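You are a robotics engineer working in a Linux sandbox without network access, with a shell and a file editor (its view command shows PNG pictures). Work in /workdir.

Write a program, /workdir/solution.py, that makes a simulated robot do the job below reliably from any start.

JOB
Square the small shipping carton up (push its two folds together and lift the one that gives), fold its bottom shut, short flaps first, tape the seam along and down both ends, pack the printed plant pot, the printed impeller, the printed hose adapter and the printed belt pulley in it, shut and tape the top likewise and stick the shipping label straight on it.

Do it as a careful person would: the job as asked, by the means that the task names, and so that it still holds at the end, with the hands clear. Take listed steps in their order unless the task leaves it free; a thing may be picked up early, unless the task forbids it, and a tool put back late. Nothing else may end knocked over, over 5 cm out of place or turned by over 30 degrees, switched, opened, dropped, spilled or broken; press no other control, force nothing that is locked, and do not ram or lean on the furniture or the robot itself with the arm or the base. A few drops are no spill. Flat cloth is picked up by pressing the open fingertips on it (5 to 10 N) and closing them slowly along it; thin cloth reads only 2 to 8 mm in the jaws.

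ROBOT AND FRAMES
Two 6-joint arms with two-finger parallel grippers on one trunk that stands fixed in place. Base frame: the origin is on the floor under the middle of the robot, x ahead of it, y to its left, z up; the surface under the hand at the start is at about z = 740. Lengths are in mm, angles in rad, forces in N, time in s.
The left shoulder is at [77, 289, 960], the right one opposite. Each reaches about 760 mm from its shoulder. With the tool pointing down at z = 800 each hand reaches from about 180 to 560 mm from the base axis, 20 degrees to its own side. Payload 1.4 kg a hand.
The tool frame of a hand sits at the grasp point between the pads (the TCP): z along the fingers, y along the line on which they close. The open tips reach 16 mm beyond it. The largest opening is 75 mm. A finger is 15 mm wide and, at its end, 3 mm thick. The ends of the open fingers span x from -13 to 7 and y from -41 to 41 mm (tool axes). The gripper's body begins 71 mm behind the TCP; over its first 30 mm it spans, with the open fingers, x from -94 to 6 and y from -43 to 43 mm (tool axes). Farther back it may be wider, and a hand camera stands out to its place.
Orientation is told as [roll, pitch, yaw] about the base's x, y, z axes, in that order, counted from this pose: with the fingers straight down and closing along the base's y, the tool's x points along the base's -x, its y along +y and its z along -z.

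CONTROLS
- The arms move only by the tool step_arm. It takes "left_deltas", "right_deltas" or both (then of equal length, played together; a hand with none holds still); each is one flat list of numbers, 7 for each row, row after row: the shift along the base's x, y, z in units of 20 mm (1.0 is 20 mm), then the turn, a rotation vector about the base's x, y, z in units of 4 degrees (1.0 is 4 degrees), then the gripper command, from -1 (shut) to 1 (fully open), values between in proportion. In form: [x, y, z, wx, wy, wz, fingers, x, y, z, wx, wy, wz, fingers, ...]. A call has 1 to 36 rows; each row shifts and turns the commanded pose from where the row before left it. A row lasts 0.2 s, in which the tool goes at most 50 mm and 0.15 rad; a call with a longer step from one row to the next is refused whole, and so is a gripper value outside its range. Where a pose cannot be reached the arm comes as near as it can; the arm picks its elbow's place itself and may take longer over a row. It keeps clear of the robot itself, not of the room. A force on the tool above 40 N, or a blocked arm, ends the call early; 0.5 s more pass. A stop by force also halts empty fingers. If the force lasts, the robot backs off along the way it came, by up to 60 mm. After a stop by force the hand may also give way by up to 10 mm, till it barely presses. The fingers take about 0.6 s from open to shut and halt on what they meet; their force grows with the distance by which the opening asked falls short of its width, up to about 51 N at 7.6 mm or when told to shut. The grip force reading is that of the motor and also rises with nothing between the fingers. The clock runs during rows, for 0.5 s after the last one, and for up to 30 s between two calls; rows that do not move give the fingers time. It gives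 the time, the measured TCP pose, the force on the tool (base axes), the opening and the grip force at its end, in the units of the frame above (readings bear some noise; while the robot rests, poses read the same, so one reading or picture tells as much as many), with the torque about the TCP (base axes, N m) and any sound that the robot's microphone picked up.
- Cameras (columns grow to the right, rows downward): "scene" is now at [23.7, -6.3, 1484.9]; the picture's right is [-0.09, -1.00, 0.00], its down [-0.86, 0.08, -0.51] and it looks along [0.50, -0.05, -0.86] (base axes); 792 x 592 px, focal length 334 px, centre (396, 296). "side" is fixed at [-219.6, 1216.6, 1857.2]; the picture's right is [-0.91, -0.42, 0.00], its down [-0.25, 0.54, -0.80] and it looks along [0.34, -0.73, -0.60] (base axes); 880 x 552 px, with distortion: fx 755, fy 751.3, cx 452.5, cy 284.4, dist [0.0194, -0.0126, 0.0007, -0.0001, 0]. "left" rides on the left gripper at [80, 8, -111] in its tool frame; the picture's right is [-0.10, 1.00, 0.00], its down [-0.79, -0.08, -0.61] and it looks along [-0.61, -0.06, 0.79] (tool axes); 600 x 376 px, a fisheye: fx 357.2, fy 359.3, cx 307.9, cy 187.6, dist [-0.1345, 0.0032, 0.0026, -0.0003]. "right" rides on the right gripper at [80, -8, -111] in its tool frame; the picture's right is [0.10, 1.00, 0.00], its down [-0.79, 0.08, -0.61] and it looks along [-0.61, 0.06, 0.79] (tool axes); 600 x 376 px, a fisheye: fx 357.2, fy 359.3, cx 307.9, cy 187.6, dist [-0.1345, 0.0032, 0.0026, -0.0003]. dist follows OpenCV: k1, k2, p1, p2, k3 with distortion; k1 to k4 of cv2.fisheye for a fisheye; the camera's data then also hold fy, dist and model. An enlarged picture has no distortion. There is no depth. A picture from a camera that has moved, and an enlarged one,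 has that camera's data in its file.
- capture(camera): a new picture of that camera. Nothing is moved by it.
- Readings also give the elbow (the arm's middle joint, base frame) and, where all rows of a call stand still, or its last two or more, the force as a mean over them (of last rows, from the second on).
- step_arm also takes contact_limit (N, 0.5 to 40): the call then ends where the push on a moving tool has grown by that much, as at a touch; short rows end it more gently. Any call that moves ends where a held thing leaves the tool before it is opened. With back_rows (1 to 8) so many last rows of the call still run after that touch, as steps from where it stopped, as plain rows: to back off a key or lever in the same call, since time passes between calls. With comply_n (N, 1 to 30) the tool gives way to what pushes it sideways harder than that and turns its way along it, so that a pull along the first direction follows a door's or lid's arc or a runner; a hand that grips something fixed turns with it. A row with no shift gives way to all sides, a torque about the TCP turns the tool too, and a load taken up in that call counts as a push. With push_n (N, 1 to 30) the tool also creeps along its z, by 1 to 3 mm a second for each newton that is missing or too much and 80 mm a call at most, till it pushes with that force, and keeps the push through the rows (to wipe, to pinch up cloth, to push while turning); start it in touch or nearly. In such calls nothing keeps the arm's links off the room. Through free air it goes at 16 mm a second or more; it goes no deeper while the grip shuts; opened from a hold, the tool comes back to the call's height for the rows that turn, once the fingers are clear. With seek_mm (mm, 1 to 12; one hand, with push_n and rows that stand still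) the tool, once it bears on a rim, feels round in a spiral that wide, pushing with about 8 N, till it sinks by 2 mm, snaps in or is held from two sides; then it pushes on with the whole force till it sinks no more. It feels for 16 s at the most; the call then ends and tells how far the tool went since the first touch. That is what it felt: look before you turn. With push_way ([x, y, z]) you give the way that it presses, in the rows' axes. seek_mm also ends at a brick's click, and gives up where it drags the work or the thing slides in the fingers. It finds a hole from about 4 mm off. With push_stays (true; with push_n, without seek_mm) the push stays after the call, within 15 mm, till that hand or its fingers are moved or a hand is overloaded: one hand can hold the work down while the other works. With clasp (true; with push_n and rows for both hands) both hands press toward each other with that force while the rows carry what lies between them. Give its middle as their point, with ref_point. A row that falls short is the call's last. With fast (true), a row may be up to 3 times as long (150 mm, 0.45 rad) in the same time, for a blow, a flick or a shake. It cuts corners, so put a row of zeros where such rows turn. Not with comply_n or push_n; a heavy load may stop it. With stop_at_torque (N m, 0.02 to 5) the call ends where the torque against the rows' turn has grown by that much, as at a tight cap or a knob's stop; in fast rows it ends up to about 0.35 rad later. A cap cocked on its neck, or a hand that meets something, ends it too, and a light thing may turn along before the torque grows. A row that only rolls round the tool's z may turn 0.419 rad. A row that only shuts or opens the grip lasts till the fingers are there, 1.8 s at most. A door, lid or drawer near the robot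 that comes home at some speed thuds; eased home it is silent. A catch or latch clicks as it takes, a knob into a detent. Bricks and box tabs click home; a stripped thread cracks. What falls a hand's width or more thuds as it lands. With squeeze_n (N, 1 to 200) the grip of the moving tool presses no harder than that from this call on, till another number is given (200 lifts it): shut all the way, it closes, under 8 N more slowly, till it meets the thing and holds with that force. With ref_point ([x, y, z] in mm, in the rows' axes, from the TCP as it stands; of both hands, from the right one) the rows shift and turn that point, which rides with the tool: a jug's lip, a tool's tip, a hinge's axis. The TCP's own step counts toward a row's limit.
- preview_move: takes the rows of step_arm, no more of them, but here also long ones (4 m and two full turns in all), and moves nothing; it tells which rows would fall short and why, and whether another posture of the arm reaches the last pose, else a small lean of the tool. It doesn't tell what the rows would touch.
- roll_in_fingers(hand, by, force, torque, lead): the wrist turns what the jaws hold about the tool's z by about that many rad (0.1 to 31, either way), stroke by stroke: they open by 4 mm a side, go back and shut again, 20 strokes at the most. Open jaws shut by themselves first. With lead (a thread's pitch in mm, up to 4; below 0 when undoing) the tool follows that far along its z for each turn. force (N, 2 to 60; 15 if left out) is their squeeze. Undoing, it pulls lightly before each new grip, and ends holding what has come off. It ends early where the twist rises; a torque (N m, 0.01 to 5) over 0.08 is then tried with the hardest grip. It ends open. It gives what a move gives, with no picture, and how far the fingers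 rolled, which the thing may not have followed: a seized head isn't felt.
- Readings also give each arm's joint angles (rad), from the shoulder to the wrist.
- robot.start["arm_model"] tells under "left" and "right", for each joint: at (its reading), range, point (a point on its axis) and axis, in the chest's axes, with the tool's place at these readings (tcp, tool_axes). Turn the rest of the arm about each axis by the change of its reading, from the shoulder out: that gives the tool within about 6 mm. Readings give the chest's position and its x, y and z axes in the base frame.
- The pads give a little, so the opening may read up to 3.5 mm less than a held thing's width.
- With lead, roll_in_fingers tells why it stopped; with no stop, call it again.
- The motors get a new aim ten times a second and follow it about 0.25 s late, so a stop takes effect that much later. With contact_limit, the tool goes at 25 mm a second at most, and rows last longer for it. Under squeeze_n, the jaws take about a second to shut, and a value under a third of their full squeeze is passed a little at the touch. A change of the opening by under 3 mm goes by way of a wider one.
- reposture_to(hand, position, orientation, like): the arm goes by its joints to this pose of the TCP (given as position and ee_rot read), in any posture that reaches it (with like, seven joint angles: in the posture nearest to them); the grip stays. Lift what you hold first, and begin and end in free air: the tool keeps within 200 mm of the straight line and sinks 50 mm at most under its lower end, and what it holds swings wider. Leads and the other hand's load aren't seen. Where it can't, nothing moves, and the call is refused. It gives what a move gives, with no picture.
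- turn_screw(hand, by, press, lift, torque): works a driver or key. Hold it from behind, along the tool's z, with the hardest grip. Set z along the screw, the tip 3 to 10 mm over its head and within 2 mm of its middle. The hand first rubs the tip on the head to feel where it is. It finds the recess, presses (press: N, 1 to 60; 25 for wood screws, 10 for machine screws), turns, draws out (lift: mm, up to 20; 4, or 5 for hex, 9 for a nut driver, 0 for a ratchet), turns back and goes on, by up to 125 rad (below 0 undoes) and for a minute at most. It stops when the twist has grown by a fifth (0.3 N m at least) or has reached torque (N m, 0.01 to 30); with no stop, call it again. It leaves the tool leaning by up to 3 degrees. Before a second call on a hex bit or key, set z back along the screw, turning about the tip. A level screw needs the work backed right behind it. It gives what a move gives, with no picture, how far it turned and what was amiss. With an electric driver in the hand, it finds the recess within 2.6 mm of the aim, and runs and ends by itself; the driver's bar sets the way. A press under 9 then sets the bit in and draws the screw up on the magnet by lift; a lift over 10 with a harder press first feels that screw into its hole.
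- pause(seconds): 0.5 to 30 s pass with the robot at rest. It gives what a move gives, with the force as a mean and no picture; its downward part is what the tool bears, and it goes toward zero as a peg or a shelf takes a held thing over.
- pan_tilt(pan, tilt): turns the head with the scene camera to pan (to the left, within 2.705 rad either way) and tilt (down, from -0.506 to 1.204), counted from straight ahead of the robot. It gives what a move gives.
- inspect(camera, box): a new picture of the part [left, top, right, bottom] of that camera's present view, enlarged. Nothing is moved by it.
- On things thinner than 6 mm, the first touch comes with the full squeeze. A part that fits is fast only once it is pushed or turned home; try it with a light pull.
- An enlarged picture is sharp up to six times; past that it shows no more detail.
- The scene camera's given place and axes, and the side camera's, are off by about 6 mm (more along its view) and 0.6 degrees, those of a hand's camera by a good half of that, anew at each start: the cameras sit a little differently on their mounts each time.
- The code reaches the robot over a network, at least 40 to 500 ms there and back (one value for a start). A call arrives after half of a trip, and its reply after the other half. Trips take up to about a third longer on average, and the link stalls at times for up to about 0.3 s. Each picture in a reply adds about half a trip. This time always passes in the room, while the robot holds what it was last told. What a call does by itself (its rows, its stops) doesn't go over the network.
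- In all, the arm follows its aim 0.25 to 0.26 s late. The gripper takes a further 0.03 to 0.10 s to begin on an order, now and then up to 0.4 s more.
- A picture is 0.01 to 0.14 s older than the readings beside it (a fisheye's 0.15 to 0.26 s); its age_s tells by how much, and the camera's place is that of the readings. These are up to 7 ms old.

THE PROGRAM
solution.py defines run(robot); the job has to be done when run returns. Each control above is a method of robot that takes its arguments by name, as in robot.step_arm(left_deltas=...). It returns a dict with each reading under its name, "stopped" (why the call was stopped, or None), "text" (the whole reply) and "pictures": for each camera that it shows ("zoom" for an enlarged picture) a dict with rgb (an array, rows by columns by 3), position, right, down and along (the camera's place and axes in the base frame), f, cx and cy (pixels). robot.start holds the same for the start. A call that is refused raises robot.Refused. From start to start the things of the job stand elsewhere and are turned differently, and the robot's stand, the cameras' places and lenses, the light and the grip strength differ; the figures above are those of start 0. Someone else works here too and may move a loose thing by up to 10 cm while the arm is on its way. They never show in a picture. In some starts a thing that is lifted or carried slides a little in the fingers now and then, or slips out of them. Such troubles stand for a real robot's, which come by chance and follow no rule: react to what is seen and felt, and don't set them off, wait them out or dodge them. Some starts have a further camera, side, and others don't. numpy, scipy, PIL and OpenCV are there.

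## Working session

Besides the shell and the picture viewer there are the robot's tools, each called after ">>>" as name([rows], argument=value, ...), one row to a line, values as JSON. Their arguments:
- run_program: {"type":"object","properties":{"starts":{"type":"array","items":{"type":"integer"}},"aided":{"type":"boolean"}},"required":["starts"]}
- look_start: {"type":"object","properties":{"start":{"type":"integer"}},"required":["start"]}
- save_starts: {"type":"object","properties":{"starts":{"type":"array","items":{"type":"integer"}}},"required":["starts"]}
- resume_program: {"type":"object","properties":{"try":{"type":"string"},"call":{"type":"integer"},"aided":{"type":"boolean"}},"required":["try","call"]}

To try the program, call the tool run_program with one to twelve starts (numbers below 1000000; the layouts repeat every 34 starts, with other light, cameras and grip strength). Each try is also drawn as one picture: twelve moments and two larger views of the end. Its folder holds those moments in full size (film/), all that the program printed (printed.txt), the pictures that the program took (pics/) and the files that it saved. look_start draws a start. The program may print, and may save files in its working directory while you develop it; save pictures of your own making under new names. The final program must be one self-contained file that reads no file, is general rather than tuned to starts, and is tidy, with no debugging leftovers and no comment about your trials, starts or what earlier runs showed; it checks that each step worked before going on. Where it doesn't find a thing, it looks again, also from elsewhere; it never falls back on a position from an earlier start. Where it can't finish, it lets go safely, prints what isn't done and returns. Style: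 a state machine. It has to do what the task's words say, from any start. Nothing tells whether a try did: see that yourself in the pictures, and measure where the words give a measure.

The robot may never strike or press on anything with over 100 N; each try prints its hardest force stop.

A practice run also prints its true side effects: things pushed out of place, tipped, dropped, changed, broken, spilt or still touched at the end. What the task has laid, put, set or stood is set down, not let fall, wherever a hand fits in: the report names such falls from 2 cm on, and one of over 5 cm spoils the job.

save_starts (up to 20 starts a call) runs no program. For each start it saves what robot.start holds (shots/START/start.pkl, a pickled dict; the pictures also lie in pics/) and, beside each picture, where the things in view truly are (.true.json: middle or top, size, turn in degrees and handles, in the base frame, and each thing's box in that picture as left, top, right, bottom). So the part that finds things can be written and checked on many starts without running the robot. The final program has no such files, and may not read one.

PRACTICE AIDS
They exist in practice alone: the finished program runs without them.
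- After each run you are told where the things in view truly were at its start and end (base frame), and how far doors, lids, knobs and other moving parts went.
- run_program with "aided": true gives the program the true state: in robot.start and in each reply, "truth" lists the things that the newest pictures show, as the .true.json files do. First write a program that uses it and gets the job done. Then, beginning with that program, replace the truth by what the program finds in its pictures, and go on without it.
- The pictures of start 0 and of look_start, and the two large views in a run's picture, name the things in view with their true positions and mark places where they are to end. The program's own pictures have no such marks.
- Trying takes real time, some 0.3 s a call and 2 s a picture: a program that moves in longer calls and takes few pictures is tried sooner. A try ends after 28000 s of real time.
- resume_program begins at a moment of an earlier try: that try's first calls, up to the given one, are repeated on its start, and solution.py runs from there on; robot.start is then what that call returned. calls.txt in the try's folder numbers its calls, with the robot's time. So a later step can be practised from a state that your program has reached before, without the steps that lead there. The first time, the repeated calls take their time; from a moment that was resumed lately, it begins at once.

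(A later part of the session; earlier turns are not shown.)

>>> run_program(starts=[3], aided=true)

```text
start 3: the program ran to its end; ended at 15 s after 9 calls; force stops 0; side effects: none; picture: runs/083_start3/film.png
truly, at the start (base frame, mm): small shipping carton middle [519.0, 15.0, 742.0], turned -102.0 degrees; printed plant pot middle [420.0, 312.0, 764.0], turned 91.0 degrees; small shipping carton inside top [476.0, 24.0, 818.0], turned -102.0 degrees; printed impeller middle [529.0, 199.0, 753.0], turned 3.0 degrees; printed hose adapter middle [406.0, -279.0, 759.0], turned 134.0 degrees; printed belt pulley middle [431.0, -377.0, 751.0], turned -23.0 degrees; shipping label middle [636.0, 269.0, 815.0], turned -54.0 degrees; steel thumb nut middle [450.0, 600.0, 749.0], turned -90.0 degrees; small shipping carton back bottom flap middle [402.0, -114.0, 751.0], turned to 0.0 degrees (shut 90.0, open 0.0); cooling duct middle [455.0, 482.0, 750.0], turned -90.0 degrees; small shipping carton right bottom flap middle [399.0, -149.0, 744.0], turned to -0.0 degrees (shut 90.0, open 0.0); small shipping carton back wall middle [489.0, -132.0, 751.0], turned to 178.0 degrees (shut 90.0, open 0.0); small shipping carton front bottom flap middle [432.0, 33.0, 742.0], turned to 0.0 degrees (shut 90.0, open 0.0); silicone heater cover middle [540.0, 470.0, 751.0], turned -90.0 degrees; small shipping carton left bottom flap middle [443.0, 67.0, 748.0], turned to 0.0 degrees (shut 90.0, open 0.0); small shipping carton back top flap middle [576.0, -150.0, 751.0], turned to 0.0 degrees (shut 90.0, open 0.0)
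truly, at the end (base frame, mm): small shipping carton middle [519.0, 15.0, 742.0], turned -102.0 degrees; printed plant pot middle [420.0, 312.0, 764.0], turned 91.0 degrees; small shipping carton inside top [476.0, 24.0, 818.0], turned -102.0 degrees; printed impeller middle [529.0, 199.0, 753.0], turned 3.0 degrees; printed hose adapter middle [406.0, -279.0, 759.0], turned 134.0 degrees; printed belt pulley middle [431.0, -377.0, 751.0], turned -23.0 degrees; shipping label middle [636.0, 269.0, 815.0], turned -54.0 degrees; small shipping carton left bottom flap middle [443.0, 67.0, 748.0], turned to 0.0 degrees (shut 90.0, open 0.0); small shipping carton front bottom flap middle [432.0, 33.0, 742.0], turned to 0.0 degrees (shut 90.0, open 0.0); small shipping carton left wall middle [526.0, 49.0, 748.0], turned to 2.0 degrees (shut 90.0, open 0.0); small shipping carton left top flap middle [610.0, 32.0, 748.0], turned to 0.0 degrees (shut 90.0, open 0.0); label feeder middle [657.0, 284.0, 777.0], turned -54.0 degrees; small shipping carton front top flap middle [606.0, -3.0, 742.0], turned to 0.0 degrees (shut 90.0, open 0.0); cooling duct middle [455.0, 482.0, 750.0], turned -90.0 degrees; silicone heater cover middle [540.0, 470.0, 751.0], turned -90.0 degrees; small shipping carton back bottom flap middle [402.0, -114.0, 751.0], turned to 0.0 degrees (shut 90.0, open 0.0)
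truly, parts that move: small shipping carton back bottom flap turns from 90 (shut) to 0 (open) degrees: 0 at the start, 0 to 0 on the way, 0 at the end; small shipping carton right bottom flap turns from 90 (shut) to 0 (open) degrees: -0 at the start, -0 to -0 on the way, -0 at the end; small shipping carton back wall turns from 90 (shut) to 0 (open) degrees: 178 at the start, 178 to 178 on the way, 178 at the end; small shipping carton front bottom flap turns from 90 (shut) to 0 (open) degrees: 0 at the start, 0 to 0 on the way, 0 at the end; small shipping carton left bottom flap turns from 90 (shut) to 0 (open) degrees: 0 at the start, 0 to 0 on the way, 0 at the end; small shipping carton back top flap turns from 90 (shut) to 0 (open) degrees: 0 at the start, 0 to 0 on the way, 0 at the end; small shipping carton left wall turns from 90 (shut) to 0 (open) degrees: 2 at the start, 2 to 2 on the way, 2 at the end; small shipping carton left top flap turns from 90 (shut) to 0 (open) degrees: 0 at the start, 0 to 0 on the way, 0 at the end
```

```bash
cd /workdir; ./lg 083 "" | grep "FR\|EXC\|Error\|^(" | cut -c1-170
```

```text
(29.220529324418024, 'left', 400, 200)
== EXC ^^^^^^^^^^^^^^^^^^^^^^^^^^^^^^^^^^^^^^^^^^^^^^^^^^^^^^^^^^^^^^^^^^
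AttributeError: 'NoneType' object has no attribute 'f_code'
```

```bash
cd /workdir && ls && wc -l src/*.py && cat dev/t5.py && cat dev/harness.py
```

```text
__pycache__
dev
lg
lt
mk
pics
runs
shots
sm
solution.py
src
start0
view
   155 src/00_geometry.py
   137 src/10_things.py
   391 src/20_vision.py
   302 src/30_arms.py
   200 src/40_poses.py
   192 src/50_plan.py
   847 src/60_job.py
  2224 total
def _fr(s):
    s.survey(); arms=s.arms; obs=s.scene.boxes()
    def pose(h,p,tilt,roll,op):
        way=outward(h,p); return fingertip(p,axes(leaning(way,tilt),-way)@rot(Z,roll),op)
    C=[(10,0,0),(30,0,0),(45,0,0),(55,0,0),(55,-10,0),(45,10,0),(45,25,0),(45,55,0),(30,0,60),(40,0,60),(25,90,0)]
    best=max(((min(min(clearance(sw.spheres,obs),clearance(sw.spheres,TRUNK),sw.reach) for sw in [Sweep([(h,pose(h,vec(x,y,TABLE),*c))]) for c in C]),h,x,y) for h in HANDS for x in range(340,520,20) for y in range(-500,500,25) if y*SIDE[h]>0))
    _,h,x,y=best; _log(best); p=vec(x,y,TABLE)
    for c in C:
      try:
        a=pose(h,p,*c)
        if c[0]>50: a=a.shifted(0*Z)
        s.travel(**{h:a.shifted(45*Z)})
        d=arms.touch(**{h:(a.shifted(8*Z),-Z)})[h]; a=a.shifted((8-d)*Z)
        side=cross(Z,outward(h,p)); o=[]
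        _move(arms,10,**{h:a.pushing(-10*Z)}); t0=arms.pose(h).tip
        for f in (2,4,6,8,10):
            _move(arms,10,**{h:a.pushing(-10*Z+f*side)}); o.append('%d'%((arms.pose(h).tip-t0)@side))
            if (arms.pose(h).tip-t0)@side>25: break
        _log('FR',c,'e0',_I(t0-a.tip),' '.join(o),'F',_I(arms.reading[h+'_wrist_force']))
        _move(arms,12,**{h:[a,a.shifted(45*Z)]})
      except Trouble as e: _log('FR',c,e)
    raise SystemExit
Job.run=_fr


# ---- development harness
import pickle as _pk, sys as _sys, glob as _glob, traceback as _tb, os as _os, json as _json
np.set_printoptions(precision=1,suppress=True,linewidth=170)
def _log(*a):
    with open('log.txt','a') as f: f.write(' '.join(map(str,a))+'\n')
_I=lambda v:','.join('%d'%round(float(x)) for x in v)
class _Rec:
    def __init__(s,robot): s._r=robot; s.Refused=robot.Refused; s.start=robot.start; s.n=0; s.truth={}; s.fresh={}
    def __getattr__(s,name):
        def f(**kw):
            s.n+=1; rep=getattr(s._r,name)(**kw)
            if rep.get('pictures'): s.fresh={t['name']:t for t in rep.get('truth',[])}; s.truth.update(s.fresh)
            for l in rep['text'].split('\n'):
                if l.startswith('heard') or 'out of reach' in l or 'stopped in' in l: _log('   !',l[:180])
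            return rep
        return f
def _caller():
    f=_sys._getframe(2)
    while f and not isinstance(f.f_locals.get('self'),Job) or f.f_code.co_name in ('travel','rest','feel','press'): f=f.f_back
    return '%s:%d'%(f.f_code.co_name[:10],f.f_lineno-_L0)
_L0=Job.run.__code__.co_firstlineno-int(_JOBLINE)
_move=Arms.move
def _lmove(s,*a,**k):
    try: _move(s,*a,**k)
    finally:
        o='#%d %ds %s %s'%(s.robot.n,s.reading['time_s'],_caller(),_sys._getframe(1).f_code.co_name[:3])
        for h in HANDS:
            if h in k:
                pt=s.aim[h].loads[0][1] if s.burden[h] and s.burden[h].weight>2 and s.aim[h].loads else None
                o+=' |%s %s e%s F%s w%.1f'%(h[0],_I(s.pose(h).tip),_I(s.beyond(h,s.aim[h],pt)),_I(s.reading[h+'_wrist_force']),s.width(h))
        _log(o)
Arms.move=_lmove
def _tc(R):
    T=R.fresh; N='small shipping carton'; o=''
    if N in T: o='C %s y%s t%s '%(_I(T[N]['centre']),T[N].get('yaw'),T[N].get('tilt'))
    if N+' inside' in T: o+='in %s '%_I(T[N+' inside']['top'])
    return o+' '.join('%s=%d'%(''.join(w[0] for w in n[22:].replace(' flap','').split()),t['now']) for n,t in sorted(T.items()) if n.startswith(N) and 'now' in t)
def _wrap(name,show):
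    g=globals()[name]
    def f(*a,**k):
        r=g(*a,**k); _log('   >',name,'#%d'%_R.n,show(r,a)); return r
    globals()[name]=f
_T=lambda n:(lambda t:t and _I(t['centre'])+' y%s t%s'%(t.get('yaw'),t.get('tilt')))(_R.fresh.get(n))
_wrap('fit_carton',lambda r,a:'%s %s q%.2f | %s'%(_I(r[0]),r[1],r[2],_tc(_R)))
_wrap('find_flat',lambda r,a:'%s | %s'%(r and _I(r),_T('small shipping carton')))
_wrap('find_gun',lambda r,a:'%s | %s'%(r and _I(r),_T(next((k for k in _R.fresh if 'gun' in k),''))))
_wrap('find_label',lambda r,a:'%s | %s'%(r and _I(r),_T('shipping label')))
_wrap('refine_gun',lambda r,a:'%s from %s | %s'%(r and _I(r),_I(a[1]),_T(next((k for k in _R.fresh if 'gun' in k),''))))
_wrap('refine_part',lambda r,a:'%s %s from %s | %s'%(a[1].name,r and _I(r),_I(a[2]),_T('printed '+a[1].name)))
_cv=Job.carton_view
def _lcv(s,*a):
    v=_cv(s,*a)
    if _sys._getframe(1).f_code.co_name not in ('look_at_carton','check_carton','stand_up','turn_over','look_at_lying_carton'): _log('   > view #%d'%_R.n,_tc(_R))
    return v
Job.carton_view=_lcv
class _Pk(_pk.Pickler):
    def persistent_id(s,o):
        if o is _R: return 'robot'
        if isinstance(o,Part): return 'part:'+o.name
        if isinstance(o,type) and globals().get(o.__name__) is o and o is not Rotation: return 'class:'+o.__name__
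class _Un(_pk.Unpickler):
    def persistent_load(s,k): return _R if k=='robot' else globals()[k[6:]] if k[0]=='c' else next(p for p in PARTS if p.name==k[5:])
def _key(r): return [round(float(x),1) for x in [r['time_s'],*r['left_position'],*r['right_position']]]
def run(robot):
    global _R
    _R=_Rec(robot); job=None
    try:
        if robot.start['time_s']>1:
            best=min(((abs(vec(_json.load(open(f)))-_key(robot.start))@vec(.2,1,1,1,1,1,1),-_os.path.getmtime(f),f) for f in _glob.glob('/workdir/runs/*/snap_*.json')))
            f=best[2][:-4]+'pkl'; job,_R.n=_Un(open(f,'rb')).load(); _log('resumed',f,round(best[0],1),job.state); job.arms.reading=robot.start
            globals()["job"]=job; exec(_PATCH,globals())
        else: job=Job(_R)
        step=Job.step
        def lstep(s):
            _log('== %s call %d'%(s.state,_R.n)); name='snap_%03d_%s'%(_R.n,s.state)
            s.arms.reading={k:v for k,v in s.arms.reading.items() if k!='pictures'}
            if s.eyes.camera: s.eyes.camera.rgb=None
            _Pk(open(name+'.pkl','wb')).dump((s,_R.n)); _json.dump(_key(s.arms.reading),open(name+'.json','w'))
            if s.state==_STOP: raise SystemExit
            step(s)
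            if s.state=='make_room' and name.endswith('survey'):
                p,sc=s.plan,s.scene; _log('plan',*map(_I,(p.squaring,p.square_on,p.taping,p.parking)),'bench',_I(sc.bench),'board',sc.board and _I(sc.board),'mount',s.eyes.mount)
                _pk.dump({**{k:getattr(sc,k) and tuple(getattr(sc,k)) for k in ('bench','board','feeder','gun','carton')},'parts':{p.name:tuple(v) for p,v in sc.parts.items()}},open('scene.pkl','wb'))
        Job.step=lstep; job.run(); _log('== end',job.state)
    except SystemExit: _log('== stopped')
    except Exception: _log('== EXC',_tb.format_exc()[-700:])
_wrap('refine_grip',lambda r,a:'%s'%(r and turn_between(a[2].axes,r.axes)))
_wrap('refine_label',lambda r,a:'%s from %s | %s %s'%(r and np.array(r),np.array(a[2]),_T('shipping label'),_tc(_R)))
_sd=Job.set_down
def _lsd(s,*a):
    r=_sd(s,*a); s.eyes.robot.capture(camera='scene'); _log('   > parts',[(n[8:12],_I(t['centre']),t.get('tilt')) for n,t in _R.fresh.items() if n.startswith('printed')],_tc(_R)[:50]); return r
Job.set_down=_lsd
def _stepwise(job,every=2,cam='side'):
    move=Arms.move
    def m(*a,**k):
        L=[v for v in k.values() if isinstance(v,list)]
        n=len(L[0]) if L else 1
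        if _sys._getframe(1).f_code.co_name in ('travel','touch'): return move(*a,**k)
        for i in range(0,n,every):
            move(*a,**{h:(v[i:i+every] if isinstance(v,list) else v) for h,v in k.items()})
            p=_R.capture(camera=cam)['pictures'][cam]; _log('   > step #%d'%_R.n,_tc(_R))
    Arms.move=m
_wrap('find_posture',lambda r,a:r[1])
def print(*a): _log('## ',*a)
_rs=Arms.resync
def _lrs(s,h):
    e=s.beyond(h,s.aim[h]); _rs(s,h); _log('   > resync',h,_I(e),'->',_I(s.beyond(h,s.aim[h])),s.reading['text'][:60].replace('\n',' '))
Arms.resync=_lrs
```

```bash
cd /workdir && cat src/60_job.py
```

```text
# ---------------------------------------------------------------- the job

STEPS = ("square the carton up", "fold its bottom shut", "tape its bottom", "pack the parts", "fold its top shut", "tape its top",
         "put the tape gun back", "stick the label on")
MOST_VISITS = {"make_room": 8, "turn_over": 10, "pack": 14, "recover": 16}          # 5 for any other state

Carried = namedtuple("Carried", "hand part spot tilt")


def together(aims_of, values):
    """Lists of aims for both hands, one for each value."""
    return {hand: [aims_of(hand, value) for value in values] for hand in HANDS}


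class Job:
    """The state machine. A state does one step and returns the name of the next one."""

    def __init__(self, robot):
        self.arms = Arms(robot)
        self.eyes = Eyes(robot, self.arms)
        self.scene = Scene()
        self.plan = self.gun_home = None
        self.state = self.retry = "survey"
        self.visits = Counter()
        self.undone = list(STEPS)
        self.top = UPSIDE_DOWN          # the height of the face that is being shut
        self.hold = None                # how the left hand holds the long flaps down
        self.grip = None                # how the right hand holds the gun
        self.carried = None             # the part that a hand holds
        self.skew = None                # how the left hand holds the label
        self.fallen_in = None           # a part that left the hand over the carton
        self.packed = []

    def run(self):
        while self.state != "done":
            self.step()
        print("Not done: " + "; ".join(self.undone) if self.undone else "The job is done.")

    def step(self):
        """Runs one state. After trouble the job recovers and goes on at self.retry, by default that same state."""
        state = self.state
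        self.visits[state, self.top] += 1
        if self.visits[state, self.top] > MOST_VISITS.get(state, 5):
            state = "give_up"
        if state != "recover":
            self.retry = state
        try:
            self.state = getattr(self, state)()
        except Trouble as trouble:
            print(f"{state}: {trouble}")
            self.state = "recover"

    def finished(self, step):
        self.undone = [other for other in self.undone if other != step]

    # ------------------------------------------------------------ when something goes wrong

    def recover(self):
        self.let_go()
        for part in PARTS if self.plan else ():
            if part not in self.scene.parts and part not in self.packed:
                self.look_for_lost(part)
        return self.retry

    def give_up(self):
        """Leaves the hands free and the gun where it was found."""
        self.hold = None
        for tidy_up in (self.let_go, self.return_label, self.let_go) + (self.return_gun, self.let_go) * 2 * bool(self.gun_home):
            with suppress(Trouble):
                tidy_up()
        return "done"

    def return_label(self):
        if self.skew is not None:
            over = label_aim(Spot(*self.scene.feeder.at(20)[:2], self.scene.feeder.yaw), LABEL_HEIGHT + 20, self.skew, 35)
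            self.travel(left=over.shifted(70 * Z))
            self.arms.move(8, left=over)
            self.skew = self.arms.burden["left"] = None

    def let_go(self):
        """Draws the hands back, puts down what they still hold and brings them to rest."""
        arms = self.arms
        arms.pause(1.5)
        if self.grip and arms.width("right") < 10:
            self.grip = arms.burden["right"] = None
        if self.carried and arms.width(self.carried.hand) < 10:
            self.fallen_in = self.carried.part if self.over_carton(arms.pose(self.carried.hand).tip, 10) else None
            self.carried = arms.burden[self.carried.hand] = None
        if self.skew is not None and arms.width("left") < .12:
            self.skew = arms.burden["left"] = None
        hands = ("right",) if self.hold else HANDS
        if self.hold:
            arms.move(8, left=self.hold)
        for hand in hands:
            with suppress(Trouble):
                self.draw_back(hand)
        if self.grip:
            self.lay_gun(self.plan.parking)
        if self.carried:
            self.stand_part(self.carried.spot)
        for hand in hands:
            self.rest(hand)
            arms.resync(hand)

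    def draw_back(self, hand):
        """Frees the fingers of a sheet that they pinch, or lifts the hand off the work and out of the carton."""
        arms, here = self.arms, self.arms.pose(hand)
        if norm(here.position - rest_aim(hand).position) < 40:
            return
        if not arms.burden[hand] and arms.opening[hand] == SHUT and .12 < arms.width(hand) < 6:
            arms.move(8, **{hand: here})
            arms.fingers(hand, 22)
            arms.move(15, **{hand: here.back(70)})
        else:
            rim = TABLE + self.scene.carton_size[1][2] if self.over_carton(here.tip, -5) else TABLE
            arms.move(12, **{hand: [here.back(10), here.back(10).shifted(max(45, rim + 35 - here.tip[2]) * Z)]})

    def look_for_lost(self, part):
        """A part that has left the hand is on the table, or in the carton if it was over that."""
        try:
            self.look_for_part(part)
        except Trouble:
            if part != self.fallen_in:
                raise
        if self.retry == "pack" and (part not in self.scene.parts or self.over_carton(self.scene.parts[part].origin, 20)):
            self.scene.parts.pop(part, None)
            self.packed.append(part)

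    def over_carton(self, point, margin):
        carton = self.scene.carton
        return carton is not None and (np.abs((point - carton.origin) @ carton.axes)[:2] < vec(END, FLANK) + margin).all()

    # ------------------------------------------------------------ moving and looking

    def travel(self, without=None, speed=36, **goals):
        if clearance(Sweep(goals.items()).spheres, self.scene.fixed_boxes()) < -6:
            raise Trouble("something stands where the hand is to go")
        table = [table_box(self.scene.bench)] if self.scene.bench else []
        self.arms.travel(self.scene.boxes(without) + table, speed, **goals)

    def rest(self, *hands):
        self.travel(**{hand: rest_aim(hand) for hand in hands})

    def search(self, what, finder):
        """Looks for a thing from straight ahead, then with the head turned, then from the resting hands."""
        found = finder(self.eyes.overview())
        for pan in () if found else (-.45, .45, 0):
            view = self.eyes.view(self.eyes.picture(pan, 1.05))
            found = found or finder(view)
        for hand in HANDS:
            if not found and not self.arms.burden[hand] and self.arms.pose(hand).position[2] > 1150:
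                found = finder(self.eyes.from_hand(hand))
        if not found:
            raise Trouble(f"the {what} was not found")
        return found

    def look_for_gun(self):
        rough = self.search("tape gun", lambda view: find_gun(view, self.scene.bench))
        self.scene.gun = find_gun(self.eyes.close_up(rough.at(0, 0, 30), 260), self.scene.bench) or rough

    def without_gun(self, view):
        """Strikes the gun out of a view, since it has the colours of the carton and of a part."""
        view.hide([box.corners() for box in gun_boxes(self.scene.gun)] if self.scene.gun else [])
        return view

    def look_for_part(self, part, view=None):
        def finder(view):
            return find_part(self.without_gun(view), part, self.scene.bench)

        self.scene.parts[part] = view and finder(view) or self.search(part.name, finder)

    def look_for_label(self):
        bench = self.scene.bench
        label = find_label(self.eyes.close_up(bench.at(270, 150, 60), 330), bench) or self.search("label", lambda view: find_label(view, bench))
        self.scene.feeder = Spot(*label.at(-LABEL_AHEAD)[:2], label.yaw)
        return label

    def carton_view(self, height=80):
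        """A close-up of the carton, with other things of its colours struck out."""
        view = self.eyes.close_up(self.scene.carton.at(0, 0, height), 320)
        view.hide(board_pictures(self.scene.board, 16) if self.scene.board else [])
        return self.without_gun(view)

    def look_at_carton(self, shape, *extra, least=.75):
        """Updates the carton's spot and gives the shape's extra values."""
        view = self.carton_view()
        spot, values, quality = fit_carton(view, self.scene.carton, shape, extra)
        if quality < .88 or spot.off(self.scene.carton)[0] > 20:
            spot, values, quality = max((spot, values, quality), fit_carton(view, self.scene.carton, shape, extra, 100), key=lambda fit: fit[2])
        if quality < least:
            raise Trouble("the carton does not look as it should")
        self.scene.carton = spot
        return values

    # ------------------------------------------------------------ getting ready

    def survey(self):
        scene = self.scene
        self.travel(**{hand: rest_aim(hand).opened(SHUT) for hand in HANDS})
        view = self.eyes.calibrate()
        scene.bench = find_bench(view) or self.search("table", find_bench)
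        scene.carton = find_flat(view, scene.bench) or self.search("carton", lambda other: find_flat(other, scene.bench))
        self.look_for_gun()
        self.look_for_label()
        for part in PARTS:
            self.look_for_part(part, view)
        view.hide([scene.carton.put(corners(FLAT_LOW, FLAT_HIGH))])
        scene.board = find_board(view, scene.bench)
        self.plan = Plan(scene)
        return "make_room"

    def make_room(self):
        """Sets aside the parts that stand where the work is to be done."""
        for part in PARTS:
            self.set_aside(part)
        return "fetch_gun"

    def set_aside(self, part):
        """Moves a part to a better spot, if it needs one."""
        hand, spot = self.plan.better_spot(part)
        if spot:
            self.pick(hand, part, TILTS)
            self.stand_part(spot)
            self.rest(hand)

    def stand_part(self, spot):
        """Stands the part that is carried on the table."""
        hand, part, _, tilt = self.carried
        way, _, _ = best_grasp(hand, part, spot, (tilt,), self.scene.boxes())
        self.travel(**{hand: part_aim(part, spot, way, tilt, 60)})
        self.set_down(hand, part_aim(part, spot, way, tilt, 10))
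        self.scene.parts[part] = spot
        self.arms.move(**{hand: part_aim(part, spot, way, tilt, 75)})

    def reach_round(self, hand, aim_of, spot, refine, thing):
        """Brings the open fingers round a thing, by the hand's camera and by the feel of the table.

        aim_of(spot) is the grip on it. Gives that grip as it turned out, or None where the thing is not at the spot.
        """
        arms = self.arms
        self.travel(**{hand: aim_of(spot).shifted(66 * Z)})
        seen = refine(self.eyes.from_hand(hand), spot, None)
        if seen and 15 < seen.off(spot)[0] < 45:
            spot = seen
            self.travel(thing, **{hand: aim_of(spot).shifted(66 * Z)})
            seen = refine(self.eyes.from_hand(hand), spot, None)
        if not seen or seen.off(spot)[0] > 15:
            return None
        spot = Spot(*(spot.origin + .6 * (seen.origin - spot.origin - arms.beyond(hand, arms.aim[hand])))[:2], spot.yaw)
        grip = aim_of(spot)
        low = grip.shifted((TABLE + 14 - grip.tip[2]) * Z)
        arms.move(15, **{hand: [low.shifted(40 * Z), low.shifted(10 * Z)]})
        height = 14 - arms.touch(**{hand: (low, -Z)})[hand] - 7 * abs(grip.axes[2, 0])
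        arms.move(**{hand: grip.shifted((height + 5) * Z)})
        seen = refine(self.eyes.from_hand(hand), spot, height)
        if not seen or seen.off(spot)[0] > 25:
            arms.move(15, **{hand: low.shifted(60 * Z)})
            return None
        grip = aim_of(seen).shifted((height + 3) * Z)
        arms.move(8, **{hand: grip})
        arms.settle(hand)
        return grip

    def pick(self, hand, part, tilts):
        """Picks a part up, with the tool leaning by one of the tilts."""
        arms, scene, spot = self.arms, self.scene, self.scene.parts[part]
        way, tilt, _ = best_grasp(hand, part, spot, tilts, scene.boxes(part))
        try:
            grip = self.reach_round(hand, lambda at: part_aim(part, at, way, tilt, opening=WIDE), spot,
                                    lambda view, at, height: refine_part(view, part, at, height), part)
        finally:
            del scene.parts[part]
        if not grip:
            raise Trouble(f"the {part.name} was not under the hand")
        self.carried, arms.burden[hand] = Carried(hand, part, spot, tilt), part_burden(part, tilt)
        arms.fingers(hand, SHUT, 22)
        arms.move(15, **{hand: grip.shifted(70 * Z).opened(SHUT)})
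        self.check_carried()

    def check_carried(self):
        if self.arms.width(self.carried.hand) < 10:
            raise Trouble(f"the {self.carried.part.name} is not in the hand")

    def set_down(self, hand, aim):
        """Lowers a part from just above till it stands, and lets go."""
        arms = self.arms
        arms.move(12, **{hand: aim.shifted(8 * Z)})
        depth = arms.touch(**{hand: (aim, -Z)})[hand]
        arms.move(**{hand: aim.shifted((1 - depth) * Z)})
        self.check_carried()
        self.carried = arms.burden[hand] = None
        arms.fingers(hand, min(WIDE, arms.width(hand) + 12))

    def fetch_gun(self):
        """Lays the gun down near by, turned so that it can be taken up the way in which it works."""
        self.look_for_gun()
        self.carry_gun(self.plan.parking)
        return "align"

    def carry_gun(self, spot):
        self.take_gun(best_gun_grip([self.scene.gun, spot], self.scene.boxes("gun")))
        self.lay_gun(spot)
        self.rest("right")

    def take_gun(self, grip):
        arms, scene = self.arms, self.scene
        aim = self.reach_round("right", lambda spot: gun_grip_aim(spot, grip, 0, 60), scene.gun, refine_gun, "gun")
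        if not aim:
            raise Trouble("the tape gun was not under the hand")
        if not 17 < arms.fingers("right", SHUT) < 27:
            arms.fingers("right", 60)
            raise Trouble("the tape gun was not gripped")
        self.gun_home = self.gun_home or scene.gun
        self.grip, arms.burden["right"], scene.gun = grip, gun_burden(grip), None
        arms.move(10, right=aim.shifted(75 * Z).opened(SHUT))

    def lay_gun(self, spot):
        arms = self.arms
        self.travel(speed=26, right=gun_grip_aim(spot, self.grip, 70))
        arms.move(12, right=gun_grip_aim(spot, self.grip, 15))
        arms.move(5, right=gun_grip_aim(spot, self.grip, 0))
        arms.burden["right"] = None
        arms.move(5, right=gun_grip_aim(spot, self.grip, -1))
        arms.fingers("right", 56)
        arms.move(18, right=gun_grip_aim(spot, self.grip, 80))
        self.grip, self.scene.gun = None, spot

    def look_for_flat(self):
< truncated lines 329-560 >
...rms.fingers("left", SHUT) < 6:
            arms.fingers("left", 40)
            arms.move(15, left=arms.aim["left"].back(70))
            raise Trouble("the far flap was not gripped")
        self.draw_carton(start, goal, far)
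        self.look_at_open_carton(90)
        carton = self.scene.carton
        pinch = pinch_aim(goal, top, far)

        def folding(hand, angle):
            push = near_flap_aim(carton, top, angle, 0, np.interp(angle, (0, 80, 90), (1, 6, 10)))
            force, at = push.loads[0]
            return push if hand == "right" else pinch.pushing(-(force @ carton.across) * carton.across, at).pushing(-5 * Z, carton.at(30))

        self.travel(right=near_flap_aim(carton, top, 0, 40))
        self.fold_near_flap(folding, carton, far)
        most = next((angle for angle in (76, 70, 64) if Sweep([("left", pinch_aim(carton, top, angle))]).cost([]) < 150), 58)
        self.retry = "refold_long_flaps"
        arms.move(8, 4, left=[pinch_aim(carton, top, angle, 0, 5) for angle in steps(0, most, 13)])
        arms.pause(4)
        free = most - 31
        arms.move(8, 4, left=[pinch_aim(carton, top, most - 16, 0, 3), pinch_aim(carton, top, free)])
        arms.fingers("left", 22)
        arms.move(15, left=pinch_aim(carton, top, free).back(75))
        return self.hold_long_flaps(free - 8)

    def fold_near_flap(self, folding, carton, far):
        """Where a short flap that has risen again is in the near flap's way, the carton goes back to have that folded."""
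        arms = self.arms
        for angles in (range(0, 51, 10), range(60, 91, 10)):
            arms.move(8, 4, **together(folding, angles))
            if norm(arms.beyond("right", arms.aim["right"])) > 21:
                self.retry = "fold_short_flaps"
                arms.move(12, left=pinch_aim(carton, self.top, far), right=arms.pose("right").back(50))
                self.rest("right")
                self.draw_carton(carton, self.plan.square_on.turned(5, self.plan.square_on.origin), far)
                raise Trouble("the near flap did not go down")

    def hold_long_flaps(self, far):
        """Presses the far flap down from an angle; the left fingers then span the seam, and relieve the right hand."""
        arms, carton, top = self.arms, self.scene.carton, self.top
        self.scene.carton_size = (vec(-END, -FLANK, 0), vec(END, FLANK, top + 60))
        over = straddle_aim(carton, top, far, 8)
        self.travel(left=over.shifted(45 * Z))
        arms.move(12, left=over)
        arms.move(6, left=[straddle_aim(carton, top, angle, 0, np.interp(angle, (far, 90), (1, 7))) for angle in steps(far, 90, 9)])
        off = near_flap_aim(carton, top, 90)
        arms.move(8, left=straddle_aim(carton, top).pushing(-20 * Z), right=off.shifted(4 * Z))
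        if not -16 < arms.beyond("left", arms.aim["left"])[2] < 14:
            raise Trouble("the long flaps did not go down")
        arms.move(right=off.shifted(12 * Z).back(60))
        self.scene.carton_size, self.hold = (vec(-END, -FLANK, 0), vec(END, FLANK, top)), arms.aim["left"]
        self.rest("right")
        self.finished("fold its bottom shut" if top == UPSIDE_DOWN else "fold its top shut")
        return "tape"

    def refold_long_flaps(self):
        """Presses the long flaps down again after the hands have had to let go of them."""
        far, = self.look_at_carton(lambda angle: standing_shape(self.top, (90, 90, 70, angle)), 60)
        if far < 28:
            return "fold_long_flaps"
        self.scene.carton_size = (vec(-END, -FLANK, 0), vec(END, FLANK, self.top + 60))
        self.travel(right=near_flap_aim(self.scene.carton, self.top, 20, 40))
        self.arms.move(8, 4, right=[near_flap_aim(self.scene.carton, self.top, angle, 0, angle / 18) for angle in range(20, 91, 10)])
        return self.hold_long_flaps(min(far, 70) - 8)

    def look_at_shut_carton(self):
        self.look_at_carton(lambda: standing_shape(self.top))
        return self.scene.carton

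    def tape(self):
        """Rolls the tape up the right end, along the seam and down the left end, and cuts it."""
        arms, top = self.arms, self.top
        carton = self.look_at_shut_carton()
        t, hold = carton.along, self.hold
        self.look_for_gun()
        self.take_gun(REVERSED_GRIP)
        grip = self.grip

        def roller(along, up, pitch, force=0 * Z):
            return roller_aim(carton, grip, along, top + up, pitch, force)

        def press(force, stages, **left):
            """Rolls from stage to stage, and takes the place where the roller bears at each as its true one."""
            nonlocal grip
            arms.sounds.clear()
            for stage in stages:
                for _ in range(2):
                    aim = roller(*stage, force)
                    arms.move(6, 4, right=aim, **left)
                    error = arms.beyond("right", aim, aim.loads[0][1]) @ unit(force) * unit(force)
                    grip = grip._replace(position=grip.position + error @ aim.axes @ grip.axes.T)
                    if norm(error) < 6:
                        break
                if norm(error) > 14:
                    raise Trouble("the roller did not bear on the carton")
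            if not any("rip" in sound for sound in arms.sounds):
                raise Trouble("no tape came off the roll")

        self.travel(speed=26, right=roller(-160, -52, -15))
        arms.pause(.5)
        grip = refine_grip(self.eyes.close_up(carton.at(-170, 0, top + 20), 220), arms.pose("right"), grip) or grip
        arms.move(8, right=roller(-135, -52, -15))
        press(7 * t, [(-125, -52, -15), (-125, -17, -15)], left=hold.pushing(-4 * t))
        arms.move(6, right=roller(-135, -17, -15), left=hold)
        arms.move(8, right=[roller(-135, 22, -15), roller(-104, 20, -15)])
        press(-9 * Z, [(-104, 12, -15), (-41, 12, -15)])
        self.hold, self.retry = None, "refold_long_flaps"
        arms.move(10, left=[hold.free(), hold.free().shifted(68 * Z + 40 * t)])
        self.rest("left")
        press(-9 * Z, [(25, 12, 5), (65, 12, 28), (99, 12, 48)])
        pitch = 45 + top / 10
        arms.move(8, right=[roller(99, 12, 48), roller(101, 28, 50), roller(138, 24, 55), roller(140, -15, pitch)])
        self.travel(left=steady_aim(carton, top + 12).back(30))
        depth = arms.touch(left=(steady_aim(carton, top + 3), -Z))["left"]
        steady = steady_aim(carton, top + 3 - depth, 15)
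        arms.move(8, left=steady, right=roller(133, -15, pitch))
        press(-7 * t, [(125, -15, pitch), (125, -58, pitch - 5)], left=steady.pushing(3.5 * t))
        self.retry = "check_tape"
        arms.move(6, right=roller(141, -50, pitch - 5), left=steady)
        arms.move(15, left=[steady.free(), steady.shifted(12 * Z).back(40)])
        self.rest("left")
        arms.move(10, right=[roller(150, -20, 50), roller(160, 60, 35)])
        self.lay_gun(self.plan.parking)
        self.rest("right")
        return "check_tape"

    def check_tape(self):
        self.retry = "refold_long_flaps"
        carton = self.look_at_shut_carton()
        if taped_share(self.carton_view(), carton, self.top) < .8:
            raise Trouble("the tape does not cover the seam")
        self.finished("tape its bottom" if self.top == UPSIDE_DOWN else "tape its top")
        return "turn_over" if self.top == UPSIDE_DOWN else "return_gun"

    def turn_over(self):
        """Brings the carton round to where both hands can take it, and turns it by quarters till it is open at the top."""
        scene, goal = self.scene, self.plan.square_on
        scene.carton, name = find_posture(self.carton_view(), scene.carton, 168, 168)
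        low, high, quarter = POSTURES[name]
        scene.carton_size, shape = (low, high), [corners(low, high)]
        self.look_at_carton(lambda: shape)
        if name == "open":
            self.top = UPRIGHT
            return "spread_flaps"
        if scene.carton.off(goal)[0] > 40 or scene.carton.off(goal)[1] > 12:
            self.slide(goal, slide_aim, high[2], shape)
        else:
            self.carry_carton(quarter, shape)
            self.unclasp()
        return "turn_over"

    # ------------------------------------------------------------ packing

    def spread_flaps(self):
        """Folds the short top flaps outward, to let the hands in."""
        arms = self.arms
        shape, _, _ = self.face_open_carton(0)
        carton = self.scene.carton
        self.travel(**{hand: spread_aim(hand, carton, 0, 22, 0, 120) for hand in HANDS})
        self.check_carton(shape)
        arms.move(12, **{hand: spread_aim(hand, carton, 0, 22) for hand in HANDS})
        arms.move(8, **together(lambda hand, angle: spread_aim(hand, carton, angle, 0, .8 + angle / 12), (0, 12, 24, 36)))
        arms.pause(4)
        arms.move(12, **together(lambda hand, stage: spread_aim(hand, carton, *stage), [(20,), (5,), (0, 10, 0, 120)]))
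        self.scene.carton_size = (vec(-END - 20, -FLANK, 0), vec(END + 20, FLANK, UPRIGHT + FLAP))
        self.rest(*HANDS)
        return "pack"

    def pack(self):
        """Stands the next part on the carton's floor."""
        arms, part = self.arms, next((part for part in PARTS if part not in self.packed), None)
        if not part:
            self.finished("pack the parts")
            return "fold_short_flaps"
        hand, slot = part.hand, SLOTS[part]
        shape, near, far = self.face_open_carton(-SPREAD)
        carton = self.scene.carton
        if best_grasp(hand, part, self.scene.parts[part], (slot.tilt,), self.scene.boxes(part))[2] > 500:
            self.set_aside(part)
        self.pick(hand, part, (slot.tilt,))
        middle = FLAP * (sin(near) - sin(far)) / 2
        way_in = [slot_aim(part, carton, slot.entry, middle, height) for height in (200, 120, 75)]
        self.travel(speed=28, **{hand: way_in[0]})
        arms.settle(hand)
        self.check_carton(shape)
        self.check_carried()
        arms.move(12, **{hand: way_in[1:] + [slot_aim(part, carton, slot.entry, 0, slot.height + 8), slot_aim(part, carton, slot.along, slot.across, slot.height)]})
        self.set_down(hand, slot_aim(part, carton, slot.along, slot.across, 10))
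        self.packed.append(part)
        clear = [slot_aim(part, carton, slot.along, .85 * slot.across, 42), slot_aim(part, carton, slot.entry, .3 * slot.across, 66)]
        arms.move(15, **{hand: clear + way_in[::-1]})
        self.rest(hand)
        return "pack"

    # ------------------------------------------------------------ finishing

    def return_gun(self):
        self.look_for_gun()
        distance, angle = self.scene.gun.off(self.gun_home or self.scene.gun)
        if distance < 22 and angle < 14:
            self.finished("put the tape gun back")
            return "fetch_label"
        self.carry_gun(self.gun_home)
        return "return_gun"

    def fetch_label(self):
        """Pinches the label's free end and peels it off its feeder."""
        arms, label = self.arms, self.look_for_label()
        skew, tilt = best_label_grip(label, self.scene.boxes("feeder"))
        for depth in (16, 23, 30):
            grip = label_aim(label, LABEL_HEIGHT, skew, tilt, depth)
            self.travel(left=grip.back(depth + 28).opened(36))
            arms.settle("left")
            arms.move(8, left=arms.aim["left"].shifted((depth + 28) * grip.axes[:, 2]))
            if arms.fingers("left", SHUT) > .15:
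                break
            arms.fingers("left", 36)
            arms.move(10, left=grip.back(depth + 28))
        else:
            raise Trouble("the label was not gripped")
        arms.move(6, left=[grip.shifted(back * label.along + up * Z) for back, up in ((18, 8), (60, 32), (85, 85))])
        self.skew, self.retry, arms.burden["left"] = skew, "stick_label", label_burden(skew)
        arms.move(12, left=grip.shifted(85 * label.along + 130 * Z))
        return "stick_label"

    def stick_label(self):
        """Checks how the label hangs, lays it on the carton, and presses it on from its far end as the left hand lets go."""
        if self.skew is None:
            return "fetch_label"
        arms, carton, skew = self.arms, self.look_at_shut_carton(), self.skew

        def holding(spot, height, back=0, tilt=35):
            return label_aim(Spot(*spot.at(back)[:2], spot.yaw), UPRIGHT + height, skew, tilt)

        shown = Spot(*self.eyes.camera.on_level(self.eyes.camera.pixels(carton.at(0, 0, UPRIGHT)), TABLE + UPRIGHT + 65)[:2], carton.yaw)
        self.travel(speed=22, left=holding(shown, 85, 0, 5))
        self.check_carton(standing_shape(UPRIGHT))
        seen = refine_label(self.eyes.close_up(carton.at(0, 0, UPRIGHT), 170), carton, shown, 86, 5)
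        if not seen:
            raise Trouble("the label is not in the hand")
        goal = label_goal(carton)
        askew = wrap(seen.yaw - shown.yaw)
        held = Spot(*(goal.origin + shown.origin - seen.origin)[:2], goal.yaw).turned(np.clip(askew, -1.5, 1.5) - askew, goal.origin)
        arms.move(10, 4, left=[holding(held, 110, 0, 20), holding(held, 100)])
        arms.move(5, left=holding(held, 19))
        self.skew, arms.burden["left"], self.retry = None, None, "smooth_label"
        label = self.look_at_label() or goal
        with suppress(Trouble):
            self.travel(right=smoothing_aim(label, -38, UPRIGHT + 40))
            self.smooth(label, -38, 8)
        arms.fingers("left", 8)
        arms.move(4, left=[holding(held, *stage) for stage in ((21, 12), (33, 22, 40), (48, 32, 45), (68, 42, 50), (103, 50, 55))])
        self.rest("left")
        arms.move(10, right=[arms.aim["right"].free(), arms.aim["right"].free().shifted(35 * Z)])
        return "smooth_label"

    def look_at_label(self):
        carton = self.scene.carton
        return refine_label(self.eyes.close_up(carton.at(0, 0, UPRIGHT), 170), carton, label_goal(carton))

    def smooth_label(self):
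        arms = self.arms
        self.rest("right")
        self.look_at_carton(lambda: standing_shape(UPRIGHT), least=.6)
        label = self.look_at_label()
        if not label:
            raise Trouble("the label is not on the carton")
        self.travel(right=smoothing_aim(label, 0, UPRIGHT + 35))
        for along in (0, 38):
            arms.move(10, right=smoothing_aim(label, along, UPRIGHT + 30))
            self.smooth(label, along, 7)
            arms.move(10, right=[arms.aim["right"].free(), arms.aim["right"].free().shifted(35 * Z)])
        self.rest("right")
        label = self.look_at_label()
        if not label:
            raise Trouble("the label did not stay on the carton")
        if label.off(self.scene.carton)[1] < 8:
            self.finished("stick the label on")
        return "done"

    def smooth(self, label, along, force):
        height = UPRIGHT + 4 - self.arms.touch(right=(smoothing_aim(label, along, UPRIGHT + 4), -Z))["right"]
        self.arms.move(8, right=smoothing_aim(label, along, height, force))


def run(robot):
    Job(robot).run()
```

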